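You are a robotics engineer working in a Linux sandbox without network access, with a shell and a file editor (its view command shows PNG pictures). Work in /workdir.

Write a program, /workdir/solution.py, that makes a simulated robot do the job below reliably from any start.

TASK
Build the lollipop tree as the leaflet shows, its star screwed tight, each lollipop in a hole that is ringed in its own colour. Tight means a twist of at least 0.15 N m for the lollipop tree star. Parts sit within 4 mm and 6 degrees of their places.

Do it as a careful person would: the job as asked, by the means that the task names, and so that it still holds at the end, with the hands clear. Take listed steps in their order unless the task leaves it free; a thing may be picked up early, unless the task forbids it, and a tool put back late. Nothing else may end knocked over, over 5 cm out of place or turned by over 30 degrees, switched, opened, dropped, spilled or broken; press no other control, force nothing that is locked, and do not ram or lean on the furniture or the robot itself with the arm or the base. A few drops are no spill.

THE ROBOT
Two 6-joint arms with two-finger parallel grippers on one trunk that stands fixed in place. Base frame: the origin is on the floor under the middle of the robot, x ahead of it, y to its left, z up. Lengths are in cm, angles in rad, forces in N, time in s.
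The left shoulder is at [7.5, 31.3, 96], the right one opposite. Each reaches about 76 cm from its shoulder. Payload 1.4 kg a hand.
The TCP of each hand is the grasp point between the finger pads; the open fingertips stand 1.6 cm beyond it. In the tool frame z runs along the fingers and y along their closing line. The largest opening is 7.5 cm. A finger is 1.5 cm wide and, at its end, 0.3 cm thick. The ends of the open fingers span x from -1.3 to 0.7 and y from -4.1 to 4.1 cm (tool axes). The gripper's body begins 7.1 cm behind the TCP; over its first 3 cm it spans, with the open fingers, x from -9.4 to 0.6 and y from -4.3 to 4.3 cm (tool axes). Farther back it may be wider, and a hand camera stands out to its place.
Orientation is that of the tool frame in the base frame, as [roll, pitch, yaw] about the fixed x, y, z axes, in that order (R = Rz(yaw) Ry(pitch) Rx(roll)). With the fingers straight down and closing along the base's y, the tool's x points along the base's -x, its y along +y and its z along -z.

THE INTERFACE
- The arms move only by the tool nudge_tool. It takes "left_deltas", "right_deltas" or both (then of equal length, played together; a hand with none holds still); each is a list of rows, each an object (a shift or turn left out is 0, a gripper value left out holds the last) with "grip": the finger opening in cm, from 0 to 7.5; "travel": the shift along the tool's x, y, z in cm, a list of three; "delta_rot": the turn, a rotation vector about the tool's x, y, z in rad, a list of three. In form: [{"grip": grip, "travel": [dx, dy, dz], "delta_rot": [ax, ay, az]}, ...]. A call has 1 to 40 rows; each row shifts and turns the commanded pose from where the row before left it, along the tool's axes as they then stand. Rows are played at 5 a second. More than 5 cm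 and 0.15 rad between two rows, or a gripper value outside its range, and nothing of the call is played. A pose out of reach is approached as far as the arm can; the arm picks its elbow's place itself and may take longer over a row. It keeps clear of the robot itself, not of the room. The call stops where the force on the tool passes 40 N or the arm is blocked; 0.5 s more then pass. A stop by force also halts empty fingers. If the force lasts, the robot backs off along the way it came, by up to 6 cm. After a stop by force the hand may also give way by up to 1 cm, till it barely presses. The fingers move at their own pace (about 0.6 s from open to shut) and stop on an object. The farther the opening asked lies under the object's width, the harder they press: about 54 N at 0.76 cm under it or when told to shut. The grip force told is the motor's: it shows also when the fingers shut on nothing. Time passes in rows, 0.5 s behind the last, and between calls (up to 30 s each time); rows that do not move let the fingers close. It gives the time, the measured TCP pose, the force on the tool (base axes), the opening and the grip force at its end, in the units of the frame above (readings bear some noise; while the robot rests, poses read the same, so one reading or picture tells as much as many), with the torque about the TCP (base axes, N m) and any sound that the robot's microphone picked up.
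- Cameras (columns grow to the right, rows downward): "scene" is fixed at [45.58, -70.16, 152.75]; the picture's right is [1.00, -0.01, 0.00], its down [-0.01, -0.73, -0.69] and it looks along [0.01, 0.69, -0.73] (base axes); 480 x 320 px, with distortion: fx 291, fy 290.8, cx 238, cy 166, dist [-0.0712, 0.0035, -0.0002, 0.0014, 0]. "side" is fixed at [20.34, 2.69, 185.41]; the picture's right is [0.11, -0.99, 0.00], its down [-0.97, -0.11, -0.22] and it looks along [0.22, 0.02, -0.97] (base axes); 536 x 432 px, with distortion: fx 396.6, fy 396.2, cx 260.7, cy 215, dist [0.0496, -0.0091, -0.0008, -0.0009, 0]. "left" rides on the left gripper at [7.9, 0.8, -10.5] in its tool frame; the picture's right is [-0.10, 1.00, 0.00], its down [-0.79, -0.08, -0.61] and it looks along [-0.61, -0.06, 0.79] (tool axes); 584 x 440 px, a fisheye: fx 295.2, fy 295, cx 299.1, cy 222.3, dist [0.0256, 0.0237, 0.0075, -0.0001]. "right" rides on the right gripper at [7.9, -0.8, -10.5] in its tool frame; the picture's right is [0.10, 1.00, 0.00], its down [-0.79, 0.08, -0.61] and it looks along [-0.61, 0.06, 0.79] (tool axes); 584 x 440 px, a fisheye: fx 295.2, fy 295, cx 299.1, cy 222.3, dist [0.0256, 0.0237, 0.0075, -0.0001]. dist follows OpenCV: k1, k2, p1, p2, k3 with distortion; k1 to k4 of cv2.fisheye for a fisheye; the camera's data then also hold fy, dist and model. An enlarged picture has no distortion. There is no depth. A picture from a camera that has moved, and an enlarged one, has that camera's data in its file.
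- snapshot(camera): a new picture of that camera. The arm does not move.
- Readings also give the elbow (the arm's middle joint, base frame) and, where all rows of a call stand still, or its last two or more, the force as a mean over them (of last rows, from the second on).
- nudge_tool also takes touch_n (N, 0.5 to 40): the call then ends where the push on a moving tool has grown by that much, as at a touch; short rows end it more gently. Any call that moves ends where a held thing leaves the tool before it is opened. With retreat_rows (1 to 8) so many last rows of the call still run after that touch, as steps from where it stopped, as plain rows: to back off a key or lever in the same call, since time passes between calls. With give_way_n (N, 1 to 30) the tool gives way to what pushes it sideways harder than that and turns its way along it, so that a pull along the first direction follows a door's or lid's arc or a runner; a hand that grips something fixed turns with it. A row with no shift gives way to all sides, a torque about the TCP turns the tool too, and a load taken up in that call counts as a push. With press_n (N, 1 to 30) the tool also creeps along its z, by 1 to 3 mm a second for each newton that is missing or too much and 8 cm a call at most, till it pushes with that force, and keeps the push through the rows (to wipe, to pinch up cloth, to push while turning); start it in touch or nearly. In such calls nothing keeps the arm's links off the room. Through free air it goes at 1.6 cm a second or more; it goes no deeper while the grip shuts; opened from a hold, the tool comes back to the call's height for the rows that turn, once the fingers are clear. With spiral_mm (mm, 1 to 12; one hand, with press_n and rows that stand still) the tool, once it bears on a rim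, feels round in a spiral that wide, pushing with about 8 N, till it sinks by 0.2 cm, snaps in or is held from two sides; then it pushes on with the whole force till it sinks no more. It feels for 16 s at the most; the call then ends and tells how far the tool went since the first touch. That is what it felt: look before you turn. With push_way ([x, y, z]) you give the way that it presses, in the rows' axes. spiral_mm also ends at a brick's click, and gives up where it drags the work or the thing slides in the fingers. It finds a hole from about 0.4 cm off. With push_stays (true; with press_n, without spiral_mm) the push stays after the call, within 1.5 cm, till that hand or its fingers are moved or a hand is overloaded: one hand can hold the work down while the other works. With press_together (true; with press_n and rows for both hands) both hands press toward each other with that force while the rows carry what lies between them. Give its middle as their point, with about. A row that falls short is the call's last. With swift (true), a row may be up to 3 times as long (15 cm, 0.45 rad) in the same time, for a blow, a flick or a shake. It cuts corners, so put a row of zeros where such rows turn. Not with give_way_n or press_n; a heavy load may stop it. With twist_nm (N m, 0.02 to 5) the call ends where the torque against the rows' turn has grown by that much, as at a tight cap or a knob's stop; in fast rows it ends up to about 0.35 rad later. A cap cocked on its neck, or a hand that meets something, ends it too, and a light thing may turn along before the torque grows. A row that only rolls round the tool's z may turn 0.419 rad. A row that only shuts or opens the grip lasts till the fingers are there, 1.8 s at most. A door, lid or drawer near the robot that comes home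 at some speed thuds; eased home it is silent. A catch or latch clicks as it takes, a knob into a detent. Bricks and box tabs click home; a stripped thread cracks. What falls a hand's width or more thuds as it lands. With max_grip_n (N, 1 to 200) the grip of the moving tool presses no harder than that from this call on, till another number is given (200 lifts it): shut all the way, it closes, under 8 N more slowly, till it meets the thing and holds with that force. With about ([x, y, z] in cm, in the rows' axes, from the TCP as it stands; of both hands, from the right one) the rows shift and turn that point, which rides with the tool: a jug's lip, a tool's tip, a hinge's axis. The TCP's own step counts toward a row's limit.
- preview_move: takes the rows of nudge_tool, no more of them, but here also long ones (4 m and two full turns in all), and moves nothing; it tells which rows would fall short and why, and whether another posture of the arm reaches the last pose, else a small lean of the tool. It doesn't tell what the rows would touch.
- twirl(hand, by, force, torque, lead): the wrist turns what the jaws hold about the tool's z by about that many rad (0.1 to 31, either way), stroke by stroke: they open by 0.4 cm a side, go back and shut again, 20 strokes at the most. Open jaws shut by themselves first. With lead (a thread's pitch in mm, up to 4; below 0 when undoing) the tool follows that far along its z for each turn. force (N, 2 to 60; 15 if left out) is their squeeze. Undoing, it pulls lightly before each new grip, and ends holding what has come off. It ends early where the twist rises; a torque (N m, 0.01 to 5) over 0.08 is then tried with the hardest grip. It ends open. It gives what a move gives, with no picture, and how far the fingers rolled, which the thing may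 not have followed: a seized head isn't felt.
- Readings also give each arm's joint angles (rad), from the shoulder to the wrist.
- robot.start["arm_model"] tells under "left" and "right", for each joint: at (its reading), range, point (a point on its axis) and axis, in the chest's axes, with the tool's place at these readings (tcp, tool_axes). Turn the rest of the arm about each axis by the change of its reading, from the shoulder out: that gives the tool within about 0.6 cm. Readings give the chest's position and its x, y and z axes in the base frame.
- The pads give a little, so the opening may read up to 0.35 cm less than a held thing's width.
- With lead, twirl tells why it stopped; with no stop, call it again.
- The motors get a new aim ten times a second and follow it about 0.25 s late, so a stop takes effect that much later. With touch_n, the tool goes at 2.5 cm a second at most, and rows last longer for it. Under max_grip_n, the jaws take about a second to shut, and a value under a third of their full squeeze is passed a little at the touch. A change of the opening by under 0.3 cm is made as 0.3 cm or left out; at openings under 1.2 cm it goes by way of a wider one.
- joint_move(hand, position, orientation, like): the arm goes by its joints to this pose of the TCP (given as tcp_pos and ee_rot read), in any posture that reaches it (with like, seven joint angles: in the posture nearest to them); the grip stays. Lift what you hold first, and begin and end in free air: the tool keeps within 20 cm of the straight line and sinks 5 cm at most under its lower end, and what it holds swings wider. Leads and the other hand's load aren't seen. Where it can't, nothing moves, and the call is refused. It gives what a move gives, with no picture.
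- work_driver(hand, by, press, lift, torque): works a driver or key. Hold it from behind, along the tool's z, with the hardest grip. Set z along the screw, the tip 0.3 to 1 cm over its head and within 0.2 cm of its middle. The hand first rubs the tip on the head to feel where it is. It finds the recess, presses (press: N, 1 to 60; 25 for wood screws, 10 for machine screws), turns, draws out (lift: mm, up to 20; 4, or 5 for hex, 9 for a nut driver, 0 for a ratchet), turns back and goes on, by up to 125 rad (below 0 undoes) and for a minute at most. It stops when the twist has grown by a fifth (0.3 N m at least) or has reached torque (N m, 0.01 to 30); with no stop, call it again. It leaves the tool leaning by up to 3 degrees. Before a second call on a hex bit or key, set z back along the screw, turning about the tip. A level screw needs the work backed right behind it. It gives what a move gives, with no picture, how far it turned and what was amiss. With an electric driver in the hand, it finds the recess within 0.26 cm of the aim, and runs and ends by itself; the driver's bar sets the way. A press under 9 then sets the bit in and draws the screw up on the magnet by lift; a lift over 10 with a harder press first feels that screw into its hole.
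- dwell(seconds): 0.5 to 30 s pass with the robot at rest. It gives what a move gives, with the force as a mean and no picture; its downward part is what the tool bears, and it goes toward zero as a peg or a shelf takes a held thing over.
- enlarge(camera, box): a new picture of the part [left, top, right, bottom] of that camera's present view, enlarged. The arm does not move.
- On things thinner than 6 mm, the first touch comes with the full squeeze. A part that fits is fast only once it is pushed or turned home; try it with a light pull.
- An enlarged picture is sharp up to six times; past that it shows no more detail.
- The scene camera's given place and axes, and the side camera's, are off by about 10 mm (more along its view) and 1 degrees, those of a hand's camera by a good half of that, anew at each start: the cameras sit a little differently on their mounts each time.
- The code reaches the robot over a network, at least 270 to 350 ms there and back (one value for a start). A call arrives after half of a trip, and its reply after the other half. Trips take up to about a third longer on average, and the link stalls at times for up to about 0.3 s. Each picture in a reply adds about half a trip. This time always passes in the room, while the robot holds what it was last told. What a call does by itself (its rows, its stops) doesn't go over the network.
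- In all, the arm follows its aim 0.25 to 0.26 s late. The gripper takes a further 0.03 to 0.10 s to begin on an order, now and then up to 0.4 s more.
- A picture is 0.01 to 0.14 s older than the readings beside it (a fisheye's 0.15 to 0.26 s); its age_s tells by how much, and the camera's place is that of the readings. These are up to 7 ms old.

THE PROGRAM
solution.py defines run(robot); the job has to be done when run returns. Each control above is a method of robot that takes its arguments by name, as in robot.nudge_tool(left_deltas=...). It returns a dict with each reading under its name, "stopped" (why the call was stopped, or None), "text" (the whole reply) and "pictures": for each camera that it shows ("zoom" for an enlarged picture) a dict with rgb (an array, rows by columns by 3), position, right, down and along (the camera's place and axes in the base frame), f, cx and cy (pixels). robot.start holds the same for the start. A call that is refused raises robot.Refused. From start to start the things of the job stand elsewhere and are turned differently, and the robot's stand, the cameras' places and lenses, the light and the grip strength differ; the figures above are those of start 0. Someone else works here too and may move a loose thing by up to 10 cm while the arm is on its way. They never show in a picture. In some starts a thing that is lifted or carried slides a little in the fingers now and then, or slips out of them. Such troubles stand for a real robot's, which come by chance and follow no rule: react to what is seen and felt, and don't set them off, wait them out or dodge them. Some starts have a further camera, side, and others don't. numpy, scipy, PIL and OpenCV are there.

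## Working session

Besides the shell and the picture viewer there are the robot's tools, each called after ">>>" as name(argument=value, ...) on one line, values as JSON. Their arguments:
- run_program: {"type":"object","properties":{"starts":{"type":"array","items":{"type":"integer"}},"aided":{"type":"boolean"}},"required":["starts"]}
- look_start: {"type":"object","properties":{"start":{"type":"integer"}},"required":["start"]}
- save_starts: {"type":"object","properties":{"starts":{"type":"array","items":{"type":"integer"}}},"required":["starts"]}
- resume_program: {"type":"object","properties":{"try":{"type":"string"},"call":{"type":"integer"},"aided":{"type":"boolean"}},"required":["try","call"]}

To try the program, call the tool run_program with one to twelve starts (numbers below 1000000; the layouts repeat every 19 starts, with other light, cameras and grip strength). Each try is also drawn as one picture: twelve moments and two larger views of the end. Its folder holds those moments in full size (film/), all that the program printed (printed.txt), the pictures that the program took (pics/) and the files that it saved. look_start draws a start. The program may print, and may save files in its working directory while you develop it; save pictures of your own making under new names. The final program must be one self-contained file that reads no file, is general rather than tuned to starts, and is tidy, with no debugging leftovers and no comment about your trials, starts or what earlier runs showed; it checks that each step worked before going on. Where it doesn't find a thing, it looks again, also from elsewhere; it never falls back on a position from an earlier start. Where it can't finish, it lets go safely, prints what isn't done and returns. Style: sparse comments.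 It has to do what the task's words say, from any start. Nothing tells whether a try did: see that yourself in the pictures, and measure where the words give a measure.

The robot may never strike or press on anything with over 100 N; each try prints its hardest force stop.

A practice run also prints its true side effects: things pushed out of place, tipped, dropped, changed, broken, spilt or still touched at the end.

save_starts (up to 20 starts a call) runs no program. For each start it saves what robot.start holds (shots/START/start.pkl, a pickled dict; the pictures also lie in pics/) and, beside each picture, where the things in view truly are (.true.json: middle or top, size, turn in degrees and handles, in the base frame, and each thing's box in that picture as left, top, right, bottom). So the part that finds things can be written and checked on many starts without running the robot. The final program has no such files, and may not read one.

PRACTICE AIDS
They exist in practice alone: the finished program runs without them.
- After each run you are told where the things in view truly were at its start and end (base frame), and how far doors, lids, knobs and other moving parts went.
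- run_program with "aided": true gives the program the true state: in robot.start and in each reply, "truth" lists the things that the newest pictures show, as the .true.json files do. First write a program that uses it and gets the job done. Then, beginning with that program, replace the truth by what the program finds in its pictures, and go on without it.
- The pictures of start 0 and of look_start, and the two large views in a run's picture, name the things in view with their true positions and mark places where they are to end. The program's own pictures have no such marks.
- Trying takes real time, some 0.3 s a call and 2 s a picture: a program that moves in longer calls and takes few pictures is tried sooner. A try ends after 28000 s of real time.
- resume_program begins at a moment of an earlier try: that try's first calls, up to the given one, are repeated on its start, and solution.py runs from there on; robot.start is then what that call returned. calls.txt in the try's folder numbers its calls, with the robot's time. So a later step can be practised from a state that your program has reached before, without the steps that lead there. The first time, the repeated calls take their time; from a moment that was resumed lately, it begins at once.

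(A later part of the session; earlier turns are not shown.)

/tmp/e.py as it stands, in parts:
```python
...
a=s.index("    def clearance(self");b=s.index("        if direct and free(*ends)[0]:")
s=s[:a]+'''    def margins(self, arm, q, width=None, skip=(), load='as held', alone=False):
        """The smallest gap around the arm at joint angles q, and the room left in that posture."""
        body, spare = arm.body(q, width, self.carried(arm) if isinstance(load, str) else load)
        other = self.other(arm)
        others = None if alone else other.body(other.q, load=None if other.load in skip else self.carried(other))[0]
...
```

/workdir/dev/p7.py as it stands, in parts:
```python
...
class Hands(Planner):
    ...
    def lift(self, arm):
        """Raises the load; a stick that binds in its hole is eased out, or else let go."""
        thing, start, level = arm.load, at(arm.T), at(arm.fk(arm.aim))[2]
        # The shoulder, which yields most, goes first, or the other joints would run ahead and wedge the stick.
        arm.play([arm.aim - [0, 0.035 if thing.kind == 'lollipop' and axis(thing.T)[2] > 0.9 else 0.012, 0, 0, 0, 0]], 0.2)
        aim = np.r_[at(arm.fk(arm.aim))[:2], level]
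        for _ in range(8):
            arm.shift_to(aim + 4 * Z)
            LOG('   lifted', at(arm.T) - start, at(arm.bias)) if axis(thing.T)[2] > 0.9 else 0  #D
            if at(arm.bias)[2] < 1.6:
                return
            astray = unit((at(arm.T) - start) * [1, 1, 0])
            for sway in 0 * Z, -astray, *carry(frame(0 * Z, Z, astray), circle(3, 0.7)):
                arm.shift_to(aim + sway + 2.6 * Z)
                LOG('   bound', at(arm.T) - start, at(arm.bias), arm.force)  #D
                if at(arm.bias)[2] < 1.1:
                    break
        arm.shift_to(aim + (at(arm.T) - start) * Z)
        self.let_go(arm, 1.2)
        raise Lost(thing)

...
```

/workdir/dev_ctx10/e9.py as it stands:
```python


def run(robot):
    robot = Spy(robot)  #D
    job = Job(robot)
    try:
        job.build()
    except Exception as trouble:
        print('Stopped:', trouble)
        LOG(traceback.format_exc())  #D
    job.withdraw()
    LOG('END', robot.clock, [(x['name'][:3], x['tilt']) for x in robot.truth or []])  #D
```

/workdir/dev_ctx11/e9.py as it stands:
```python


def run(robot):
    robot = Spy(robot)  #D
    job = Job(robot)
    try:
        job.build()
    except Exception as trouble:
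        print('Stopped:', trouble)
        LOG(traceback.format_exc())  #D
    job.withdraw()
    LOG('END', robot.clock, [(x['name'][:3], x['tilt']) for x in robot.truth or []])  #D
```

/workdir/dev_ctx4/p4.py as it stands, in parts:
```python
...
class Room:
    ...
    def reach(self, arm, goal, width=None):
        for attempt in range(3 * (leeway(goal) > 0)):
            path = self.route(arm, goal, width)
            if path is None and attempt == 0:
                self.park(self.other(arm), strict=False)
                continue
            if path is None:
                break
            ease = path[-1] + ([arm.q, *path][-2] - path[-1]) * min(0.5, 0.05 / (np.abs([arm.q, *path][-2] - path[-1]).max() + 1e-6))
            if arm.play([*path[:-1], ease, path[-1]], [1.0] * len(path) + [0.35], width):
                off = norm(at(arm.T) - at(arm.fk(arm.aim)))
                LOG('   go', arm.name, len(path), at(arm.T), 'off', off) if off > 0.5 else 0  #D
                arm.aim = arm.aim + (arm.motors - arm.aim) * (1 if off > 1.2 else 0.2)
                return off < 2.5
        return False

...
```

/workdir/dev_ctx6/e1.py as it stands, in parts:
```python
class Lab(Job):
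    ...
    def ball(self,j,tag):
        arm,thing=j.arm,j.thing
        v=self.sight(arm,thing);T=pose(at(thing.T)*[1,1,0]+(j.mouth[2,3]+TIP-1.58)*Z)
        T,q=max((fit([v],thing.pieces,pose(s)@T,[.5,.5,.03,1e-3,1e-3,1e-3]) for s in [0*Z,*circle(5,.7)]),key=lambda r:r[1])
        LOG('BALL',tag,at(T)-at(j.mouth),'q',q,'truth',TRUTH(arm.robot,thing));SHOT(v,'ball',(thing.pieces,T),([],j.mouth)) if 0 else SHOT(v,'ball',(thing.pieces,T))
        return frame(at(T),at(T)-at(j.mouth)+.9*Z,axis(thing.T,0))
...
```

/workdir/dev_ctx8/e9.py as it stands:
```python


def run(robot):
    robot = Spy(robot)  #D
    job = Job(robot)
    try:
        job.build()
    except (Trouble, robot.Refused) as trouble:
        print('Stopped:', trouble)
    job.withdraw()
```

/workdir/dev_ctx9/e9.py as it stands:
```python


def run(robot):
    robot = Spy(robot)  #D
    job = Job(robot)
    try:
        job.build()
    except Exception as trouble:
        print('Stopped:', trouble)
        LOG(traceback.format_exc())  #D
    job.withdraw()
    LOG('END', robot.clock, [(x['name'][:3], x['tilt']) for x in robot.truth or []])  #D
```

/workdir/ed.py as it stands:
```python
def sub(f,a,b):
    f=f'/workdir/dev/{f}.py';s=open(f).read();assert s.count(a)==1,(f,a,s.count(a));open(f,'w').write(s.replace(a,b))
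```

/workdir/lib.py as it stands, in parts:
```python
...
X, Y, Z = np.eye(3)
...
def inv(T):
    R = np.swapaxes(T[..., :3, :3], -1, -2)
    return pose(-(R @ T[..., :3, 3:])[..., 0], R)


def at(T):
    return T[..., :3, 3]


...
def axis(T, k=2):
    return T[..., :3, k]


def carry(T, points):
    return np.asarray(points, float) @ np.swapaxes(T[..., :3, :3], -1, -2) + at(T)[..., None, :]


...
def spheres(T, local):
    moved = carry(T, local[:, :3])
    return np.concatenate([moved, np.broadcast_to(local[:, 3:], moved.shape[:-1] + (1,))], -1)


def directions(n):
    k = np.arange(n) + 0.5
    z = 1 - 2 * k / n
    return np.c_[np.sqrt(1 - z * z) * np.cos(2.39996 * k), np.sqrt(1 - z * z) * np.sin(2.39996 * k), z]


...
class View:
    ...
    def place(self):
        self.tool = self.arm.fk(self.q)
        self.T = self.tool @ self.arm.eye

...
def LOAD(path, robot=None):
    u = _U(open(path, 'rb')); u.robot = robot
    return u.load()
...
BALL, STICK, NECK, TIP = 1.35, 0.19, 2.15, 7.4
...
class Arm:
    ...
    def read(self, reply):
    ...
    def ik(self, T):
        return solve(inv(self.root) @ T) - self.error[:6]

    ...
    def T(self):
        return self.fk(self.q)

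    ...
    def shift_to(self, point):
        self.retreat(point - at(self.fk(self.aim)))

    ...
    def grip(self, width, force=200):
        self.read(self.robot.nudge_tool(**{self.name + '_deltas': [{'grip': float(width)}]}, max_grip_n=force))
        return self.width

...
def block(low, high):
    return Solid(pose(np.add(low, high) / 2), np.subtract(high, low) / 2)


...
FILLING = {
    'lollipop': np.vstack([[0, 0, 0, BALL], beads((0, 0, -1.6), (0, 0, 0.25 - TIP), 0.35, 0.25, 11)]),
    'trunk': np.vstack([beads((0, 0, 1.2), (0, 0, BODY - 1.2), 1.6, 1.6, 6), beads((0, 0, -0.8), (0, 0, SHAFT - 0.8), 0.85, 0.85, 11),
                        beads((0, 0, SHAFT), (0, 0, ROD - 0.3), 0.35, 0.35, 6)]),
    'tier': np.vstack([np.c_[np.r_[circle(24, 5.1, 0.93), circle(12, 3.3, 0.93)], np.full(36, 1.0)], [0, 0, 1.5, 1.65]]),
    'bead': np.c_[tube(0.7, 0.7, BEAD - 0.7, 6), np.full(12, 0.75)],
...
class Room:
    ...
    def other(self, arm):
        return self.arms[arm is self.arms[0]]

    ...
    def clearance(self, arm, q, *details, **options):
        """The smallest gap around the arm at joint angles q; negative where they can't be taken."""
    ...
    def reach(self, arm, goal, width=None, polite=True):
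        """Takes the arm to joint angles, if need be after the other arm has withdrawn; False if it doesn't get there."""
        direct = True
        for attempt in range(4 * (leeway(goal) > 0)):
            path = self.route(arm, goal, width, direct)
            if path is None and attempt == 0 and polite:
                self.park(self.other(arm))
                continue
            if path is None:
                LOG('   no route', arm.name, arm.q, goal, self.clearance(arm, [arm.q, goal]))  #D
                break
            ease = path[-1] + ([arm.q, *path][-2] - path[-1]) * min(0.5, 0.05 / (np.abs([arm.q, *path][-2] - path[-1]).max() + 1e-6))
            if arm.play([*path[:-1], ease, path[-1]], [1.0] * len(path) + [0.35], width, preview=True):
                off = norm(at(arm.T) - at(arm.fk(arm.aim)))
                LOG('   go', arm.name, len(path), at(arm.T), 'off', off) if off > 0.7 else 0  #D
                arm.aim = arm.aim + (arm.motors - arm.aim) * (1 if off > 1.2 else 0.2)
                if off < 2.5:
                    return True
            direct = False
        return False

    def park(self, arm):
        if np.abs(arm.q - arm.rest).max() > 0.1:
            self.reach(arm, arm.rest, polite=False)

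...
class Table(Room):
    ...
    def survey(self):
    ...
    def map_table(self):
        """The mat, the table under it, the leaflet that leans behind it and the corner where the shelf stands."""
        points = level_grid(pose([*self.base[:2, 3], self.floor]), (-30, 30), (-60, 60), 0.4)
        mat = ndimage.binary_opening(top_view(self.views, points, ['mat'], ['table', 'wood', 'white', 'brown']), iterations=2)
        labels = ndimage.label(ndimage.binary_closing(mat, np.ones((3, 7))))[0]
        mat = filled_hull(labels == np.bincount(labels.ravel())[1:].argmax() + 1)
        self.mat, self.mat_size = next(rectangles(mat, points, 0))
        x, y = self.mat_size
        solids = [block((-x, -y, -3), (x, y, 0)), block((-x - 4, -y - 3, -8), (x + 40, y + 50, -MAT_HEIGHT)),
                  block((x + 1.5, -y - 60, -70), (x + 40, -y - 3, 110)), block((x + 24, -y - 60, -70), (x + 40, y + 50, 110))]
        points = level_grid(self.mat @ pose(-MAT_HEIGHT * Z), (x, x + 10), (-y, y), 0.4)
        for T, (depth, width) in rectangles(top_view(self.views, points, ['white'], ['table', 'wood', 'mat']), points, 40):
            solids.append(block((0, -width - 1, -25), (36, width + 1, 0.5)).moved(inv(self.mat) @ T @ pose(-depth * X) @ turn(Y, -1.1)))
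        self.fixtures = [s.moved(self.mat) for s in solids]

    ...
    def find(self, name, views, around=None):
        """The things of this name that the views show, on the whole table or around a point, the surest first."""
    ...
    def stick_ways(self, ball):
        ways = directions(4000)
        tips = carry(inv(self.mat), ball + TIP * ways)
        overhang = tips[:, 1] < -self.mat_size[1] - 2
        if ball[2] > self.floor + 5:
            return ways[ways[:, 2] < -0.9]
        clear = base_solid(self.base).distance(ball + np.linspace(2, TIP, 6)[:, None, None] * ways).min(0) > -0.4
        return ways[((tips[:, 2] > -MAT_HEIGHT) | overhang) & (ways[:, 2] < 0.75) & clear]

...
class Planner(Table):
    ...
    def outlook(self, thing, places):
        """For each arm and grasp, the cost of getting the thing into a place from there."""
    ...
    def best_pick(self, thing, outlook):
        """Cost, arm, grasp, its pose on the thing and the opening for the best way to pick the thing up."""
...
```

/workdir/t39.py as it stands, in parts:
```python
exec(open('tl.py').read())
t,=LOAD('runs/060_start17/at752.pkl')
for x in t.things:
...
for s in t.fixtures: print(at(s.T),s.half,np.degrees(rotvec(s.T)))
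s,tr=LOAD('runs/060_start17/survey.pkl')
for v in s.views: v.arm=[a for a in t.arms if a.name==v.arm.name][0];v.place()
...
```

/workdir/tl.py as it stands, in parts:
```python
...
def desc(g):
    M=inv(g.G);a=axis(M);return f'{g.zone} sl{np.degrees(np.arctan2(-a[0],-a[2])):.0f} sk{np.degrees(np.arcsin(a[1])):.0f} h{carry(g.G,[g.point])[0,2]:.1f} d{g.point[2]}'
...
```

```bash
cd /workdir; cat dev/p8a.py; ./lg.sh 060_start4 540 560 150 | cut -c1-170;  ./lg.sh 060_start3 1853 1856 250;  ./lg.sh 060_start3 2385 2388 250 | grep -v "SEEN\|ball\|tree"
```

```text
# ---------------------------------------------------------------- the star

PLATE = [g for g in GRASPS['star'] if g.zone == 'plate' and g.finish < NEVER]
NOTCH = 2 * PI / NOTCHES
TIGHT = 0.27


class Turner(Fitter):
    def best_stroke(self, star):
        """Arm, grasp, its pose on the star and the number of notches for the next clockwise stroke."""
        T = star.T @ spins(NOTCHES)[:, None] @ np.array([g.G for g in PLATE])
        stages = [(0 * Z, 0, 2.7), (0 * Z, 2.5, 4), (0 * Z, BACK, 5)]
        failed = sum(8 * np.exp(-(norm(T - F).sum(-1) / 1.5) ** 2) for F in star.failures[-3:])
        reach = sweeps(np.array([self.trial(arm, T, stages, [star]) + failed for arm in self.arms]))
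        onward = reach.max((0, 2))
        onward = np.maximum(onward, np.roll(onward, NOTCHES // 2))
        options = [(n + 0.8 * min(onward[spin - n + d] for d in (-1, 0, 1)) - 2 * PLATE[k].finish, a, k, spin, n)
                   for a, k, spin in itertools.product((0, 1), range(len(PLATE)), (0, NOTCHES // 2)) for n in range(1, reach[a, spin, k] + 1)]
        if not options:
            raise Trouble('the star is out of reach')
        _, a, k, spin, n = max(options)
        return self.arms[a], PLATE[k], spins(NOTCHES)[spin] @ PLATE[k].G, n

    def stroke(self, arm, notches):
        """Turns the held star clockwise and lets it go; tells whether the twist beyond the arm's friction was tight."""
        star = arm.load
        start = pose(-0.2 * Z) @ arm.bias @ star.T
        turned, firm = 0.0, []
        while turned < notches - 0.1 and len(firm) < 6 and (len(firm) < 2 or np.mean(firm[-2:]) < TIGHT):
            steps = turned + np.linspace(0, 0.4 if firm else min(3, notches - turned), 2 if firm else 4)[1:]
            path = arm.ik(start @ turn(Z, -steps * NOTCH) @ arm.hold)
            if leeway(path).min() < 0:
                break
            arm.play(list(path), **({} if firm else {'twist_nm': 0.18}))
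            turned = steps[-1] if not arm.stopped else max(turned + 0.3, -rotvec(inv(start) @ star.T)[2] / NOTCH)
            net = arm.torque[2] - np.median(arm.idle_twist)
            firm = firm + [net] if net > 0.15 or (arm.stopped and not firm) else []
            LOG('      turn', turned * 7.5, 'w', arm.width, 'M', arm.torque[2], 'net', net) if firm else 0  #D
            if not firm:
                arm.idle_twist.append(arm.torque[2])
        tight = len(firm) == 6 or len(firm) > 1 and np.mean(firm[-2:]) >= TIGHT
        if tight:
            # The trunk has been turned to the end of its play in the base; this eases it back to the middle.
            arm.slide(pose(at(start)) @ turn(Z, 0.09) @ pose(-at(star.T)) @ arm.T)
        self.let_go(arm, 1.8)
        return tight

    def start_thread(self, arm):
        """Gives the star, which the arm holds on the rod, its first turn."""
        star, loose = arm.load, arm.width + 1.8
        T = star.T @ turn(Z, -np.arange(1, 13) * NOTCH) @ arm.hold
        self.stroke(arm, np.cumprod(self.trial(arm, T, [(0 * Z, 0, loose), (0 * Z, 5, loose)], [star]) < 4).sum())

    def tighten(self, star):
        """Screws the star down, the hands taking turns."""
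        star.failures, unseen, felt = [], 0, False
        for _ in range(40):
            arm, grasp, G, notches = self.best_stroke(star)
            self.park(self.other(arm))
            star.failures.append(star.T @ G)
            if not self.reach(arm, arm.ik(star.T @ G @ pose(-BACK * Z)), 4.0):
                continue
            unseen = 0 if self.spot(arm, star, [], 2) else unseen + 1
            if unseen == 3:
                raise Lost(star)
            if unseen:
                continue
            LOG('stroke', arm.name, notches, at(inv(self.base) @ star.T), arm.robot.clock)  #D
            down = at(inv(self.base) @ star.T)[2] < BODY + HUB + BEAD + 0.25
            arm.slide(arm.bias @ star.T @ G, 6)
            if self.close(arm, star, grasp, G, 4.0):
                star.failures, before, felt = [], felt, self.stroke(arm, notches)
                if felt and (down or before):
                    return
        raise Trouble('the star does not get tight')
540 to [-0.33 -0.29 0.9 ] tip [-0.52 -0.23 0.59] tilt [-0.1 0.88 0.27] F [8.8 3.3 -0.2]
541 evidence 7.34 0.71
542 evidence 7.1 1.41
542 hold red lollipop right [-0.16 0.05 0.76] [-0.54 0.63 -0.56] moved [0.06 0.02 0.01] 0.71 q 0.27
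547 evidence 6.19 5.19
548 evidence 5.84 5.09
548 hold red lollipop right [-0.17 0.06 0.76] [-0.48 0.61 -0.63] moved [-0.01 0.01 -0. ] 5.19 q 0.29
548 tree [0.05 -0.04 0.15] [0.39 -0.01 0.1 ] q 0.94
549 to [-0.22 -0.19 0.9 ] tip [0.36 -0.38 1.76] tilt [0.65 -0.47 0.04] F [-2. -1.7 0.9]
551 evidence 7.64 3.53
551 hold red lollipop right [-0.15 0.05 0.77] [-0.48 0.61 -0.63] moved [0.03 -0. 0.01] 0.0 q 0.17
557 evidence 7.66 5.11
557 hold red lollipop right [-0.15 0.05 0.77] [-0.48 0.61 -0.63] moved [0.03 -0. 0.01] 0.0 q 0.17
558 TROUBLE Lost('the red lollipop got lost') 
558 set aside red lollipop [39.34 -20.79 76.44] [-0.99 -0.06 0.14] 2.06
1853 tree [-0.15 -0.06 0.07] [0.1 0.01 -2.28] q 0.69
1853 ball [0.25 0.77 5.92] from [0.31 0.7 5.85] q 0.88
1853 PUSHED [0.25 0.77 0. ] ([51.8, 10.6, 89.7], 7, -70.0) 3030.8
1853 push [3.25 3.25 9.6 ] from [0.25 0.77 0. ] to [0.16 -0.16 0. ] 2.85 ('right', 0, array([0.46, 0.45, -0.77]), array([1., -0., 0.])) 3030.8
1855 no route right [-0.35 -0.29 1.79 1.23 0. -0.01] [0.85 0.61 1.3 0.54 -0.02 -1.47] [3. -0.72]
1855 TROUBLE Trouble('the right arm finds no way') 
1855 pick pink lollipop 1.63 left ball [51.54 10.58 93.16] axis in tool [-0.17 -0.26 -0.95] 4.22 3035.2
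2385 shifts [0.26 0.34]
2385 ROUND 2 True ['red', 'pink'] 3860.8
2385 push [-8.8 0. 0. ] from [0.72 0.24 0. ] to [0.65 -0.05 0. ] -1.39 ('left', 1.7, array([0., 0., -1.]), array([1., 0., 0.])) 3860.8
2387 no route left [0.35 -0.29 1.78 1.23 -0.01 0. ] [-0.73 0.73 1.22 1.2 -0.01 0.89] [3. -1.32]
2387 TROUBLE Trouble('the left arm finds no way') 
```

```bash
cd /workdir; python - <<'E'
from ed import sub
sub('p4',"""            if path is None and attempt == 0 and polite:
                self.park(self.other(arm))
                continue
""","""            if path is None and attempt == 0:
                if polite:
                    self.park(self.other(arm))
                if not arm.load and width is not None and width < arm.width - 0.5:
                    arm.grip(width)
                continue
""")
sub('p5',"block((x + 1.5, -y - 60, -70), (x + 40, -y - 3, 110))","block((x + 1.5, -y - 60, -70), (x + 40, -y - 4, 110))")
sub('p5',"""        ways = directions(4000)
        tips = carry(inv(self.mat), ball + TIP * ways)
        overhang = tips[:, 1] < -self.mat_size[1] - 2
        if ball[2] > self.floor + 5:
            return ways[ways[:, 2] < -0.9]
""","""        \"\"\"The directions that a stick can have from a ball: stuck in a hole, hanging beside the table, or lying.\"\"\"
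        ways = directions(4000)
        beyond = lambda points: -carry(inv(self.mat), points)[:, 1] - self.mat_size[1] - 2
        tips, overhang = carry(inv(self.mat), ball + TIP * ways), beyond(ball + TIP * ways) > 0
        if ball[2] > self.floor + 5:
            return ways[ways[:, 2] < -0.9]
        if beyond([ball])[0] > 0.45:
            return -Z[None]
""")
sub('p7',"""        for _ in range(8):
            arm.shift_to(aim + 4 * Z)
""","""        height = max(self.floor + 1 - spheres(thing.T, FILLING[thing.kind])[:, 2].min(), 4)
        for _ in range(8):
            arm.shift_to(aim + height * Z)
""")
E
sed -n '/def lift/,/raise Lost/p' dev/p7.py
./build.sh dev/e9.py
cat > t40.py <<'E'
exec(open('tl.py').read())
t,=LOAD('runs/060_start17/at752.pkl')
s,tr=LOAD('runs/060_start17/survey.pkl')
for v in s.views: v.arm=[a for a in t.arms if a.name==v.arm.name][0];v.place()
t.views=s.views
racks=t.fixtures[5:];t.map_table();t.fixtures+=racks
t.things=[x for x in t.things if x.label!='green' or x.placed]
for g in t.find('green',s.views): print(at(g.T),axis(g.T),g.quality)
g=[g for g in t.find('green',s.views) if at(g.T)[2]<77][0];t.things.append(g)
slot=[x for x in t.slots if x.label=='green' and not x.thing][0]
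o=t.outlook(g,[t.base@slot.home])
c,arm,gr,G,op=t.best_pick(g,o);print(c,min(v.min() for v in o.values()))
print(arm.name,desc(gr),(g.T@G)[:3,:3],op,t.clearance(arm,arm.ik(g.T@G),op,[g]))
E
export OMP_NUM_THREADS=1 OPENBLAS_NUM_THREADS=1; python t40.py
```

```text
    def lift(self, arm):
        """Raises the load; a stick that binds in its hole is eased out, or else let go."""
        thing, start, level = arm.load, at(arm.T), at(arm.fk(arm.aim))[2]
        # The shoulder, which yields most, goes first, or the other joints would run ahead and wedge the stick.
        arm.play([arm.aim - [0, 0.035 if thing.kind == 'lollipop' and axis(thing.T)[2] > 0.9 else 0.012, 0, 0, 0, 0]], 0.2)
        aim = np.r_[at(arm.fk(arm.aim))[:2], level]
        height = max(self.floor + 1 - spheres(thing.T, FILLING[thing.kind])[:, 2].min(), 4)
        for _ in range(8):
            arm.shift_to(aim + height * Z)
            LOG('   lifted', at(arm.T) - start, at(arm.bias)) if axis(thing.T)[2] > 0.9 else 0  #D
            if at(arm.bias)[2] < 1.6:
                return
            astray = unit((at(arm.T) - start) * [1, 1, 0])
            for sway in 0 * Z, -astray, *carry(frame(0 * Z, Z, astray), circle(3, 0.7)):
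                arm.shift_to(aim + sway + 2.6 * Z)
                LOG('   bound', at(arm.T) - start, at(arm.bias), arm.force)  #D
                if at(arm.bias)[2] < 1.1:
                    break
        arm.shift_to(aim + (at(arm.T) - start) * Z)
        self.let_go(arm, 1.2)
        raise Lost(thing)
[ 51.43 -29.79  82.66] [0. 0. 1.] 0.6135265700483091
[ 57.28 -39.38  75.39] [0. 0. 1.] 0.2645631067961165
17.083154294473385 0.5381314394119634
right ball sl50 sk0 h0.0 d0.85 [[-0.45  0.71  0.54]
 [ 0.45  0.71 -0.54]
 [-0.77  0.   -0.64]] 4.220000000000001 0.0377341344189146
```

```bash
cd /workdir; ls; wc -l dev/*.py; cat dev/e9.py; cat dev/e10.py; df -h . | tail -1
```

```text
R0.pkl
R1.pkl
a.png
b.png
balls0.pkl
balls1.pkl
build.sh
cal
conv.py
dev
dev_ctx10
dev_ctx11
dev_ctx4
dev_ctx6
dev_ctx7
dev_ctx8
dev_ctx9
drift.py
e.py
ed.py
ev2.py
kin.py
land.pkl
lg.sh
lib.py
lol.pkl
m0.png
m1.png
mkst.py
mont.py
mt.py
o0.txt
o1.txt
o2.txt
o3.txt
pics
pst.py
res.pkl
rings.pkl
runs
sh.py
shots
slide.pkl
sm.sh
solution.py
st
start0
stp.py
sv
t.py
t1.py
t10.py
t11.py
t12.py
t13.py
t14.py
t15.py
t16.py
t17.py
t18.py
t19.py
t2.py
t20.py
t21.py
t22.py
t23.py
t24.py
t3.py
t30.py
t31.py
t32.py
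t33.py
t34.py
t35.py
t36.py
t37.py
t38.py
t39.py
t4.py
t40.py
t5.py
t6.py
t7.py
t8.py
t9.py
tl.py
    67 dev/dbg.py
     9 dev/e1.py
    18 dev/e10.py
    18 dev/e2.py
     2 dev/e3.py
    18 dev/e4.py
    13 dev/e5.py
    23 dev/e6.py
    21 dev/e7.py
     6 dev/e8.py
    12 dev/e9.py
   251 dev/p1.py
   112 dev/p2.py
    50 dev/p2a.py
   194 dev/p2b.py
   300 dev/p2c.py
   175 dev/p3.py
   207 dev/p4.py
   209 dev/p5.py
   233 dev/p6.py
   262 dev/p7.py
   221 dev/p8.py
    77 dev/p8a.py
   153 dev/p8b.py
   309 dev/p9.py
    87 dev/x0.py
   103 dev/x1.py
  3150 total


def run(robot):
    robot = Spy(robot)  #D
    job = Job(robot)
    try:
        job.build()
    except Exception as trouble:
        print('Stopped:', trouble)
        LOG(traceback.format_exc())  #D
    job.withdraw()
    LOG('END', robot.clock, [(x['name'][:3], x['tilt']) for x in robot.truth or []])  #D


def run(robot):
    robot = Spy(robot)
    job = Job(robot)
    job.survey()
    L = [t for t in job.things if t.kind == 'lollipop' and t.upright]
    for k, t in enumerate(L):
        LEAD[0] = (0.028, 0.045)[k % 2]
        try:
            job.pick(t, dict.fromkeys(job.arms, FROM_ABOVE))
            arm = t.holder
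            LOG('TRUTH', [(x['name'][:5], x['centre']) for x in robot.truth if x['name'][:3] in ('tie', 'tru', 'bea')])
            job.set_aside(arm)
        except Exception as e:
            LOG('trouble', repr(e))
            for a in job.arms:
                if a.load: job.let_go(a, 2)
/dev/vda        252G   22G   60G  27% /
```

```bash
cd /workdir; cat dev/p9*.py; cat dev/dbg.py
```

```text
# ---------------------------------------------------------------- the job

class Slot:
    """A place on the tree: what belongs there, its mouth in the base's frame, and the thing that fills it."""

    def __init__(self, label, mouth):
        self.label, self.mouth, self.thing, self.blocked = label, mouth, None, False
        self.kind, self.upper = 'lollipop' if label in SWEETS else label, mouth[2] > 0
        self.tolerance = 0.15 if self.upper else 0.2
        self.home = radial(mouth) @ pose(-(SUNK[self.kind] + ENTRY[self.kind]) * Z)


class Job(Planter):
    def __init__(self, robot):
        super().__init__(robot)
        self.refused, self.slots, self.last_seen, self.tight = robot.Refused, [], {}, False

    def build(self):
        self.survey()
        self.assemble()

    def assemble(self):
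        core = [Slot('trunk', 0 * Z), Slot('tier', SHAFT * Z), Slot('bead', ROD * Z), Slot('star', ROD * Z)]
        lower = sorted(map(Slot, self.ring_colours, BASE_HOLES), key=lambda slot: -slot.mouth[0])
        upper = sorted([Slot('pink', hole + BODY * Z) for hole in TIER_HOLES], key=lambda slot: -slot.mouth[0])
        self.slots = core + lower + upper
        for _ in range(4):
            self.tight = all(map(self.fill, core)) and self.attempt(self.tighten, core[-1].thing)
            if self.tight:
                break
            self.attempt(self.refind_base)
            self.attempt(self.check_stack, core)
        else:
            return
        self.attempt(self.refind_base)
        for _ in range(5):
            self.plant(lower)
            self.plant(upper)
            self.finish(lower, upper)
            if all(slot.thing for slot in self.slots):
                break

    def finish(self, lower, upper):
        """Straightens the lollipops, which a jolt may upset again, till one look finds them all well or one missing."""
        slots = lower + upper
        for rounds_left in range(7, -1, -1):
            seen = all([self.attempt(self.inspect, lower), self.attempt(self.inspect, upper)])
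            if not all(slot.thing for slot in slots):
                return
            # On the tier even a square lean is close to the limit, so those are set upright while there is time.
            todo = [(slot, slot.upper and rounds_left > 1) for slot in slots]
            todo = [(slot, upright) for slot, upright in todo if self.remedies(slot, upright)]
            LOG('ROUND', rounds_left, seen, [s.label for s, _ in todo], self.arms[0].robot.clock); SAVE(f'at{CALLS[0]}', (self,))  #D
            if seen and not todo:
                return
            if todo and (rounds_left < 4 or all(slot.blocked for slot, _ in todo)):
                for slot in [slot for slot, _ in todo if slot.blocked][:1]:
                    if self.attempt(self.make_room, slot.thing, dict.fromkeys(self.arms, FROM_ABOVE)):
                        self.straighten(slot, False)
                        return
            # A push away from the trunk is apt to shake the tree, so those come before the others on the tier.
            for slot, upright in sorted(todo, key=lambda item: item[1] and 1 + (self.lean(item[0].thing, item[0].mouth)[0] > -FULL)):
                self.straighten(slot, upright)

    def attempt(self, step, *details):
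        """Runs a step; where it fails, deals with the trouble and gives False."""
        try:
            step(*details)
            return True
        except (Trouble, self.refused, ValueError, LookupError) as trouble:
            LOG('TROUBLE', repr(trouble), '' if isinstance(trouble, Trouble) else traceback.format_exc())  #D
            with contextlib.suppress(Trouble, self.refused):
                self.recover(trouble)
            return False

    def recover(self, trouble):
        for arm in self.arms:
            if arm.load and arm.load.placed:
                self.let_go(arm, 1.2)
        if isinstance(trouble, Lost):
            self.forget(trouble.thing)
        elif isinstance(trouble, Shifted):
            self.refind_base()

    def forget(self, thing):
        arm = thing.holder
        if arm and arm.width > EMPTY:
            with contextlib.suppress(Lost):
                self.set_aside(arm)
        if thing.holder:
            arm.load, thing.holder = None, None
        self.last_seen[thing.label] = thing.middle, thing.failures
        self.things.remove(thing)
        for slot in self.slots:
            if slot.thing is thing:
                slot.thing = None

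    def plant(self, slots):
        """Fills the open slots, first those whose lollipops are easy to pick."""
        for label in {slot.label for slot in slots} & set(self.last_seen):
            self.attempt(self.loose, label)
        for limit in 18, NEVER:
            for k, slot in enumerate(slots):
                # A hole at the back is hard to get at between filled ones: it comes first, and is straightened at once.
                hinders = any(not s.thing and s.mouth[0] > 4 and norm(s.mouth - slot.mouth) < 6 for s in slots[:k])
                if not slot.thing and (limit == NEVER or not hinders) and self.fill(slot, limit) and slot.mouth[0] > 6:
                    self.straighten(slot, False)
                    slot.tolerance = 0.26

    def askew(self, slot):
        return slot.thing and slot.kind == 'lollipop' and self.remedies(slot)

    def undone(self, slots):
        return [slot for slot in slots if not slot.thing or self.askew(slot)]

    def straighten(self, slot, upright):
        slot.blocked = False
        for _ in range(5):
            choices = slot.thing and self.remedies(slot, upright)
            if choices and self.attempt(self.push, slot.thing, slot.mouth, choices, 0.16 if upright else 0.05):
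                continue
            if not self.askew(slot):
                return
            slot.thing.failures = []
            slot.blocked = self.best_pick(slot.thing, dict.fromkeys(self.arms, FROM_ABOVE))[0] >= NEVER
            if slot.blocked:
                return
            if not self.attempt(self.set_again, slot.thing, slot.mouth):
                self.attempt(self.refind_base)
                return

    def make_room(self, thing, outlook):
        """Takes out the one or two lollipops that keep the hands from a thing."""
        standing = [slot for slot in self.slots if slot.kind == 'lollipop' and slot.thing not in (None, thing)]
        near, things = sorted(standing, key=lambda slot: norm((slot.thing.middle - thing.middle)[:2]))[:6], self.things
        for group in [*itertools.combinations(near, 1), *itertools.combinations(near, 2)]:
            self.things = [t for t in things if all(t is not slot.thing for slot in group)]
            cost, self.things = self.best_pick(thing, outlook)[0], things
            if cost < NEVER:
                LOG('ROOM', thing.name, [(s.label, s.mouth) for s in group], cost)  #D
                for slot in sorted(group, key=lambda slot: -slot.mouth[2]):
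                    self.pull_out(slot)
                return
        raise Trouble(f'there is no way to the {thing.name}')

    def pull_out(self, slot):
        thing = slot.thing
        self.pick(thing, dict.fromkeys(self.arms, FROM_ABOVE))
        arm, slot.thing, thing.placed = thing.holder, None, False
        self.lift(arm)
        self.check_hold(arm)
        if not self.attempt(self.set_aside, arm):
            self.loose(thing.label)

    def fill(self, slot, limit=NEVER):
        """Fills a slot, unless picking a thing for it costs more than the limit."""
        for _ in range(6):
            if slot.thing or self.attempt(self.supply, slot, limit):
                break
        self.empty_hands()
        LOG('FILLED' if slot.thing else 'OPEN', slot.label, slot.mouth, self.arms[0].robot.clock); SAVE(f'at{CALLS[0]}', (self,))  #D
        return bool(slot.thing)

    def supply(self, slot, limit):
        place = self.base @ slot.home
        held = [arm.load for arm in self.arms if arm.load and arm.load.label == slot.label]
        loose = held or self.loose(slot.label)
        if not loose or slot.thing:
            return
        outlook = self.outlook(loose[0], [place])
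        costs = [0 if t.holder else self.best_pick(t, outlook)[0] for t in loose]
        # What has fallen onto the base comes first, before it is fenced in.
        fallen = [k for k, t in enumerate(loose) if slot.kind == 'lollipop' and not t.holder and base_solid(self.base).distance(t.middle) < 2]
        k = min(fallen or range(len(loose)), key=costs.__getitem__)
        if fallen and costs[k] >= NEVER:
            self.make_room(loose[k], outlook)
        elif not fallen and costs[k] >= min(limit + min(cost.min() for cost in outlook.values()), NEVER):
            return
        self.mount(loose[k], slot, self.bring(loose[k], place, outlook))

    def mount(self, thing, slot, T):
        arm = thing.holder
        joint = self.seat(arm, slot.mouth, T)
        slot.thing, thing.placed = thing, True
        if thing.kind == 'star':
            self.start_thread(arm)
        elif thing.kind == 'lollipop':
            self.release(joint, slot.mouth)
            if not slot.upper and norm((at(joint.hole) - at(self.base @ slot.home))[:2]) > 0.5:
                self.refind_base()
        else:
            self.leave(joint)
            thing.T = self.base @ slot.home

    def empty_hands(self):
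        for arm in self.arms * 3:
            if arm.load:
                self.attempt(self.set_aside, arm)

    def loose(self, label):
        """The things with this label that are still to be placed; missing ones are looked for."""
        known = lambda: [t for t in self.things if t.label == label]
        middle, failures = self.last_seen.pop(label, (None, []))
        areas = [(pose([*middle[:2], self.floor + 2]), 10, 4)] if middle is not None else []
        sides = sorted((-1, 1), key=lambda side: -side * (middle[1] if areas else 1))
        areas += [(self.mat @ pose([3, 24 * side, 2]), 22, 8) for side in sides]
        views = []
        for centre, half, count in areas:
            if len(known()) >= WANTED[label]:
                break
            arm = self.arms[int(centre[1, 3] < self.base[1, 3])]
            self.park(self.other(arm))
            self.cover(arm, level_grid(centre, (-min(half, 18), min(half, 18) + 1), (-half, half + 1), 2.5).reshape(-1, 3), count, views)
            for thing in self.find(label, list(views)):
                LOG('   found', thing.name, at(thing.T), axis(thing.T))  #D
                if len(known()) < WANTED[label] and all(norm(thing.middle - t.middle) > 2 for t in known()):
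                    thing.failures = failures
                    self.admit(thing)
        return [t for t in known() if not t.placed]

    def admit(self, thing):
        """Takes note of a thing that has been found, be it in its slot or loose."""
        for slot in self.slots:
            home = self.base @ slot.home
            if not slot.thing and slot.label == thing.label and norm(thing.middle - at(home) - MIDDLE[thing.kind] * Z) < 1.4:
                slot.thing, thing.placed = thing, True
                thing.T = thing.T if thing.kind == 'star' else home
        if thing.placed or all(solid.distance(thing.middle) > 0.6 for t in self.things if t.placed for solid in solids_of(t)):
            self.things.append(thing)

    def refind_base(self):
        """Finds the base anew from its rings; what is on it moves along."""
        views = []
        for arm in self.arms:
            self.park(self.other(arm))
            self.cover(arm, carry(self.base, BASE_HOLES), 2, views, 32)
        marks = [(view.on_level(px, self.base[2, 3]), hole) for view in views for px, hue, _ in ring_marks(view, 31) if view.ray(px)[2] < -0.4
                 for hole, colour in zip(BASE_HOLES, self.ring_colours) if hue[colour] < min(hue.values()) + 0.1]
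        if len(marks) < 12:
            raise Trouble('the base is not in sight')
        points, holes = map(np.array, zip(*marks))
        turns = pose(R=self.base[:3, :3]) @ turn(Z, np.arange(-1.55, 1.55, 0.03))
        middles = points - carry(turns, holes)
        votes = np.array([np.maximum(0.8 - cdist(m, m), 0).sum(1) for m in middles])
        k, n = np.unravel_index(votes.argmax(), votes.shape)
        base, count = fit_rings(views, pose(middles[k, n]) @ turns[k], BASE_HOLES, [1, 1, 0.05, 0.002, 0.002, 0.1], (1.0, 0.6, 0.4))
        LOG('   base', at(inv(self.base) @ base), np.degrees(rotvec(inv(self.base) @ base)), count)  #D
        if count < 6:
            raise Trouble('the base is not in sight')
        moved = inv(self.base) @ base
        base = self.base @ pose(at(moved) * [1, 1, 0]) @ turn(Z, rotvec(moved)[2])
        for thing in self.things:
            if thing.placed:
                thing.T = base @ inv(self.base) @ thing.T
        self.base = base

    def check_stack(self, slots):
        """Opens the slots of the parts that are gone from the top of the stack."""
        for slot in [slot for slot in slots[::-1] if slot.thing]:
            thing, views = slot.thing, []
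            for arm in self.arms:
                self.park(self.other(arm))
                self.cover(arm, thing.middle[None], 1, views, enlarge=carry(thing.T, FILLING[thing.kind][:, :3]))
            guesses = thing.T @ turn(Z, np.arange(0, PI, 0.4) if thing.kind == 'star' else [0])
            if any(locate([view], thing, guesses, [0.4] * 3 + [0.05] * 3, pose())[1] > 0.35 for view in views):
                return
            LOG('GONE', slot.label, slot.mouth)  #D
            self.forget(thing)

    def look_over(self, slots):
        """For each filled slot, the nearest views that show its lollipop."""
        views, filled = [], [slot for slot in slots if slot.thing]
        extent = np.r_[carry(self.base, [slot.mouth for slot in slots]), carry(self.base, [slot.mouth + 6 * Z for slot in slots])]
        for k, arm in enumerate(self.arms * 2):
            unseen = [slot.thing.middle for slot in filled if k < 2 or len(slot.thing.showing(views)) < 2]
            if unseen:
                self.park(self.other(arm))
                self.cover(arm, np.array(unseen), 1 + (len(slots) > 4 or k > 1), views, enlarge=extent)
        return {slot: slot.thing.showing(views)[:4] for slot in filled}

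    def inspect(self, slots):
        """Measures how the lollipops lean, and opens the slots of those that are gone."""
        for again in False, True:
            shown, shifts = self.look_over(slots), []
            for slot, views in shown.items():
                seen = [s for s in (self.standing(slot.thing, slot.mouth, view) for view in views) if s]
                shifts += [norm(at(hole) - carry(self.base, [slot.mouth])[0]) for hole, _ in seen] or [FAR]
                if seen:
                    ball = np.median([at(T) for _, T in seen], 0)
                    slot.thing.T = self.base @ radial(slot.mouth) @ frame(ball, ball + 0.9 * Z)
                    LOG('   SEEN', slot.label, slot.mouth, ball[:2], *[at(s[1])[:2] for s in seen], 'truth', TRUTH(self.arms[0].robot, slot.thing))  #D
            gone = [slot for slot, views in shown.items() if len(views) < 2]
            LOG('   shifts', np.percentile(shifts or [0], [50, 100]))  #D
            if again or not gone and np.median(shifts or [0]) < 0.5:
                break
            self.refind_base()
        for slot in gone:
            LOG('GONE', slot.label, slot.mouth)  #D
            self.forget(slot.thing)

    def withdraw(self):
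        self.empty_hands()
        for arm in self.arms * 2:
            self.attempt(self.park, arm)
        faults = [f'{slot.label} ({"askew" if slot.thing else "missing"})' for slot in self.undone(self.slots)] if self.slots else ['the whole tree']
        faults += ['star (not tight)'] * (not self.tight)
        print('Not done: ' + ', '.join(faults) if faults else 'The lollipop tree is built.')
import traceback, pickle, time, os, io, types
np.set_printoptions(precision=2, suppress=True, linewidth=170)
CALLS = [0]; TROUBLES = [0]
OFF = os.environ.get('OFF')
def LOG(*a):
    a = [round(float(x), 2) if isinstance(x, (float, np.floating)) else x for x in a]
    TROUBLES[0] += a[0] == 'TROUBLE'
    if OFF: print(*a)
    else:
        with open('log.txt', 'a') as f: print(CALLS[0], *a, file=f)
_G = globals()
class _P(pickle.Pickler):
    def persistent_id(self, o):
        if type(o).__name__ in ('Robot', 'Spy'): return 'robot'
        if isinstance(o, type) and _G.get(o.__name__) is o and o.__module__ == __name__: return 'class:' + o.__name__
        if isinstance(o, dict) and 'tone' in o: return 'cache'
class _U(pickle.Unpickler):
    robot = None
    def find_class(self, m, n):
        return Exception if n == 'Refused' else super().find_class(m, n)
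    def persistent_load(self, k):
        return self.robot if k == 'robot' else {} if k == 'cache' else _G.get(k[6:], _G['Job'])
def SAVE(name, obj):
    if OFF: return
    with open(name + '.pkl', 'wb') as f: _P(f).dump(obj)
def LOAD(path, robot=None):
    u = _U(open(path, 'rb')); u.robot = robot
    return u.load()
class Spy:
    def __init__(self, robot):
        self.r = robot; self.start = robot.start; self.Refused = robot.Refused; self.truth = robot.start.get('truth'); self.clock = 0
    def __getattr__(self, name):
        def call(**kw):
            CALLS[0] += 1
            if (self.clock > 4300 or TROUBLES[0] > 24) and not self.__dict__.get('cut'):
                self.cut = 1; raise RuntimeError('cut short')
            r = getattr(self.r, name)(**kw)
            if r.get('truth'): self.truth = r['truth']
            self.clock = r.get('clock', self.clock); self.last = r
            for k in r:
                if 'sound' in k or 'heard' in k: LOG('   SOUND', k, r[k])
            return r
        return call
KEEP = 1
def SHOT(v, tag, *shapes):
    if OFF: return
    im = v.rgb.copy(); os.makedirs('dbg', exist_ok=True)
    if KEEP: SAVE(f'dbg/{CALLS[0]:04d}_{tag}', (v, shapes))
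    for pieces, T in shapes:
        p, n, px, w = edges(v, pieces, T, .1)
        for a, b in zip(v.project(carry(T, p)), w):
            cv2.circle(im, tuple(int(round(c)) for c in a), 1, (0, 255, 0) if b > .25 else (255, 0, 0), -1)
    cv2.putText(im, f'{CALLS[0]} {tag}', (5, 30), 0, 1, (255, 255, 0), 2)
    os.makedirs('dbg', exist_ok=True); cv2.imwrite(f'dbg/{CALLS[0]:04d}_{tag}.jpg', im[..., ::-1])
def REVIVE(path, robot, cls):
    robot = Spy(robot); t, *rest = LOAD(path, robot); t.__class__ = cls
    for a in t.arms: a.robot = robot; a.read(robot.start); a.__dict__.setdefault('idle_twist', [.1])
    for x in t.things: x.failures = []; x.label = x.colour if x.kind == 'lollipop' else x.kind; x.pieces = Thing(x.kind, x.T, x.colour if x.kind == 'lollipop' else None).pieces
    level = t.arms[0].shoulder[2]; t.stand = [block((-30, -44, level - 16), (17.7, 44, level - 6)), block((-12, -7, level - 6), (6, 7, level + 90))]
    for s in t.__dict__.get('slots', []): s.upper = s.mouth[2] > 0; s.__dict__.setdefault('tolerance', .15 if s.upper else .2); s.blocked = False
    t.refused = robot.Refused; t.__dict__.setdefault('slots', []); t.__dict__.setdefault('last_seen', {}); t.tight = True
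    for a in t.arms: a.rest = np.array([0.35 * a.side, -0.3, 1.8, 1.22, 0, 0])
    return t
def TRUTH(robot, thing):
    L = [x for x in robot.truth or [] if thing.name.split()[0] in x['name']]
    x = min(L, key=lambda x: norm(at(thing.T) - x['centre'])) if L else None
    return x and (x['centre'], x['tilt'], x['yaw'])
```

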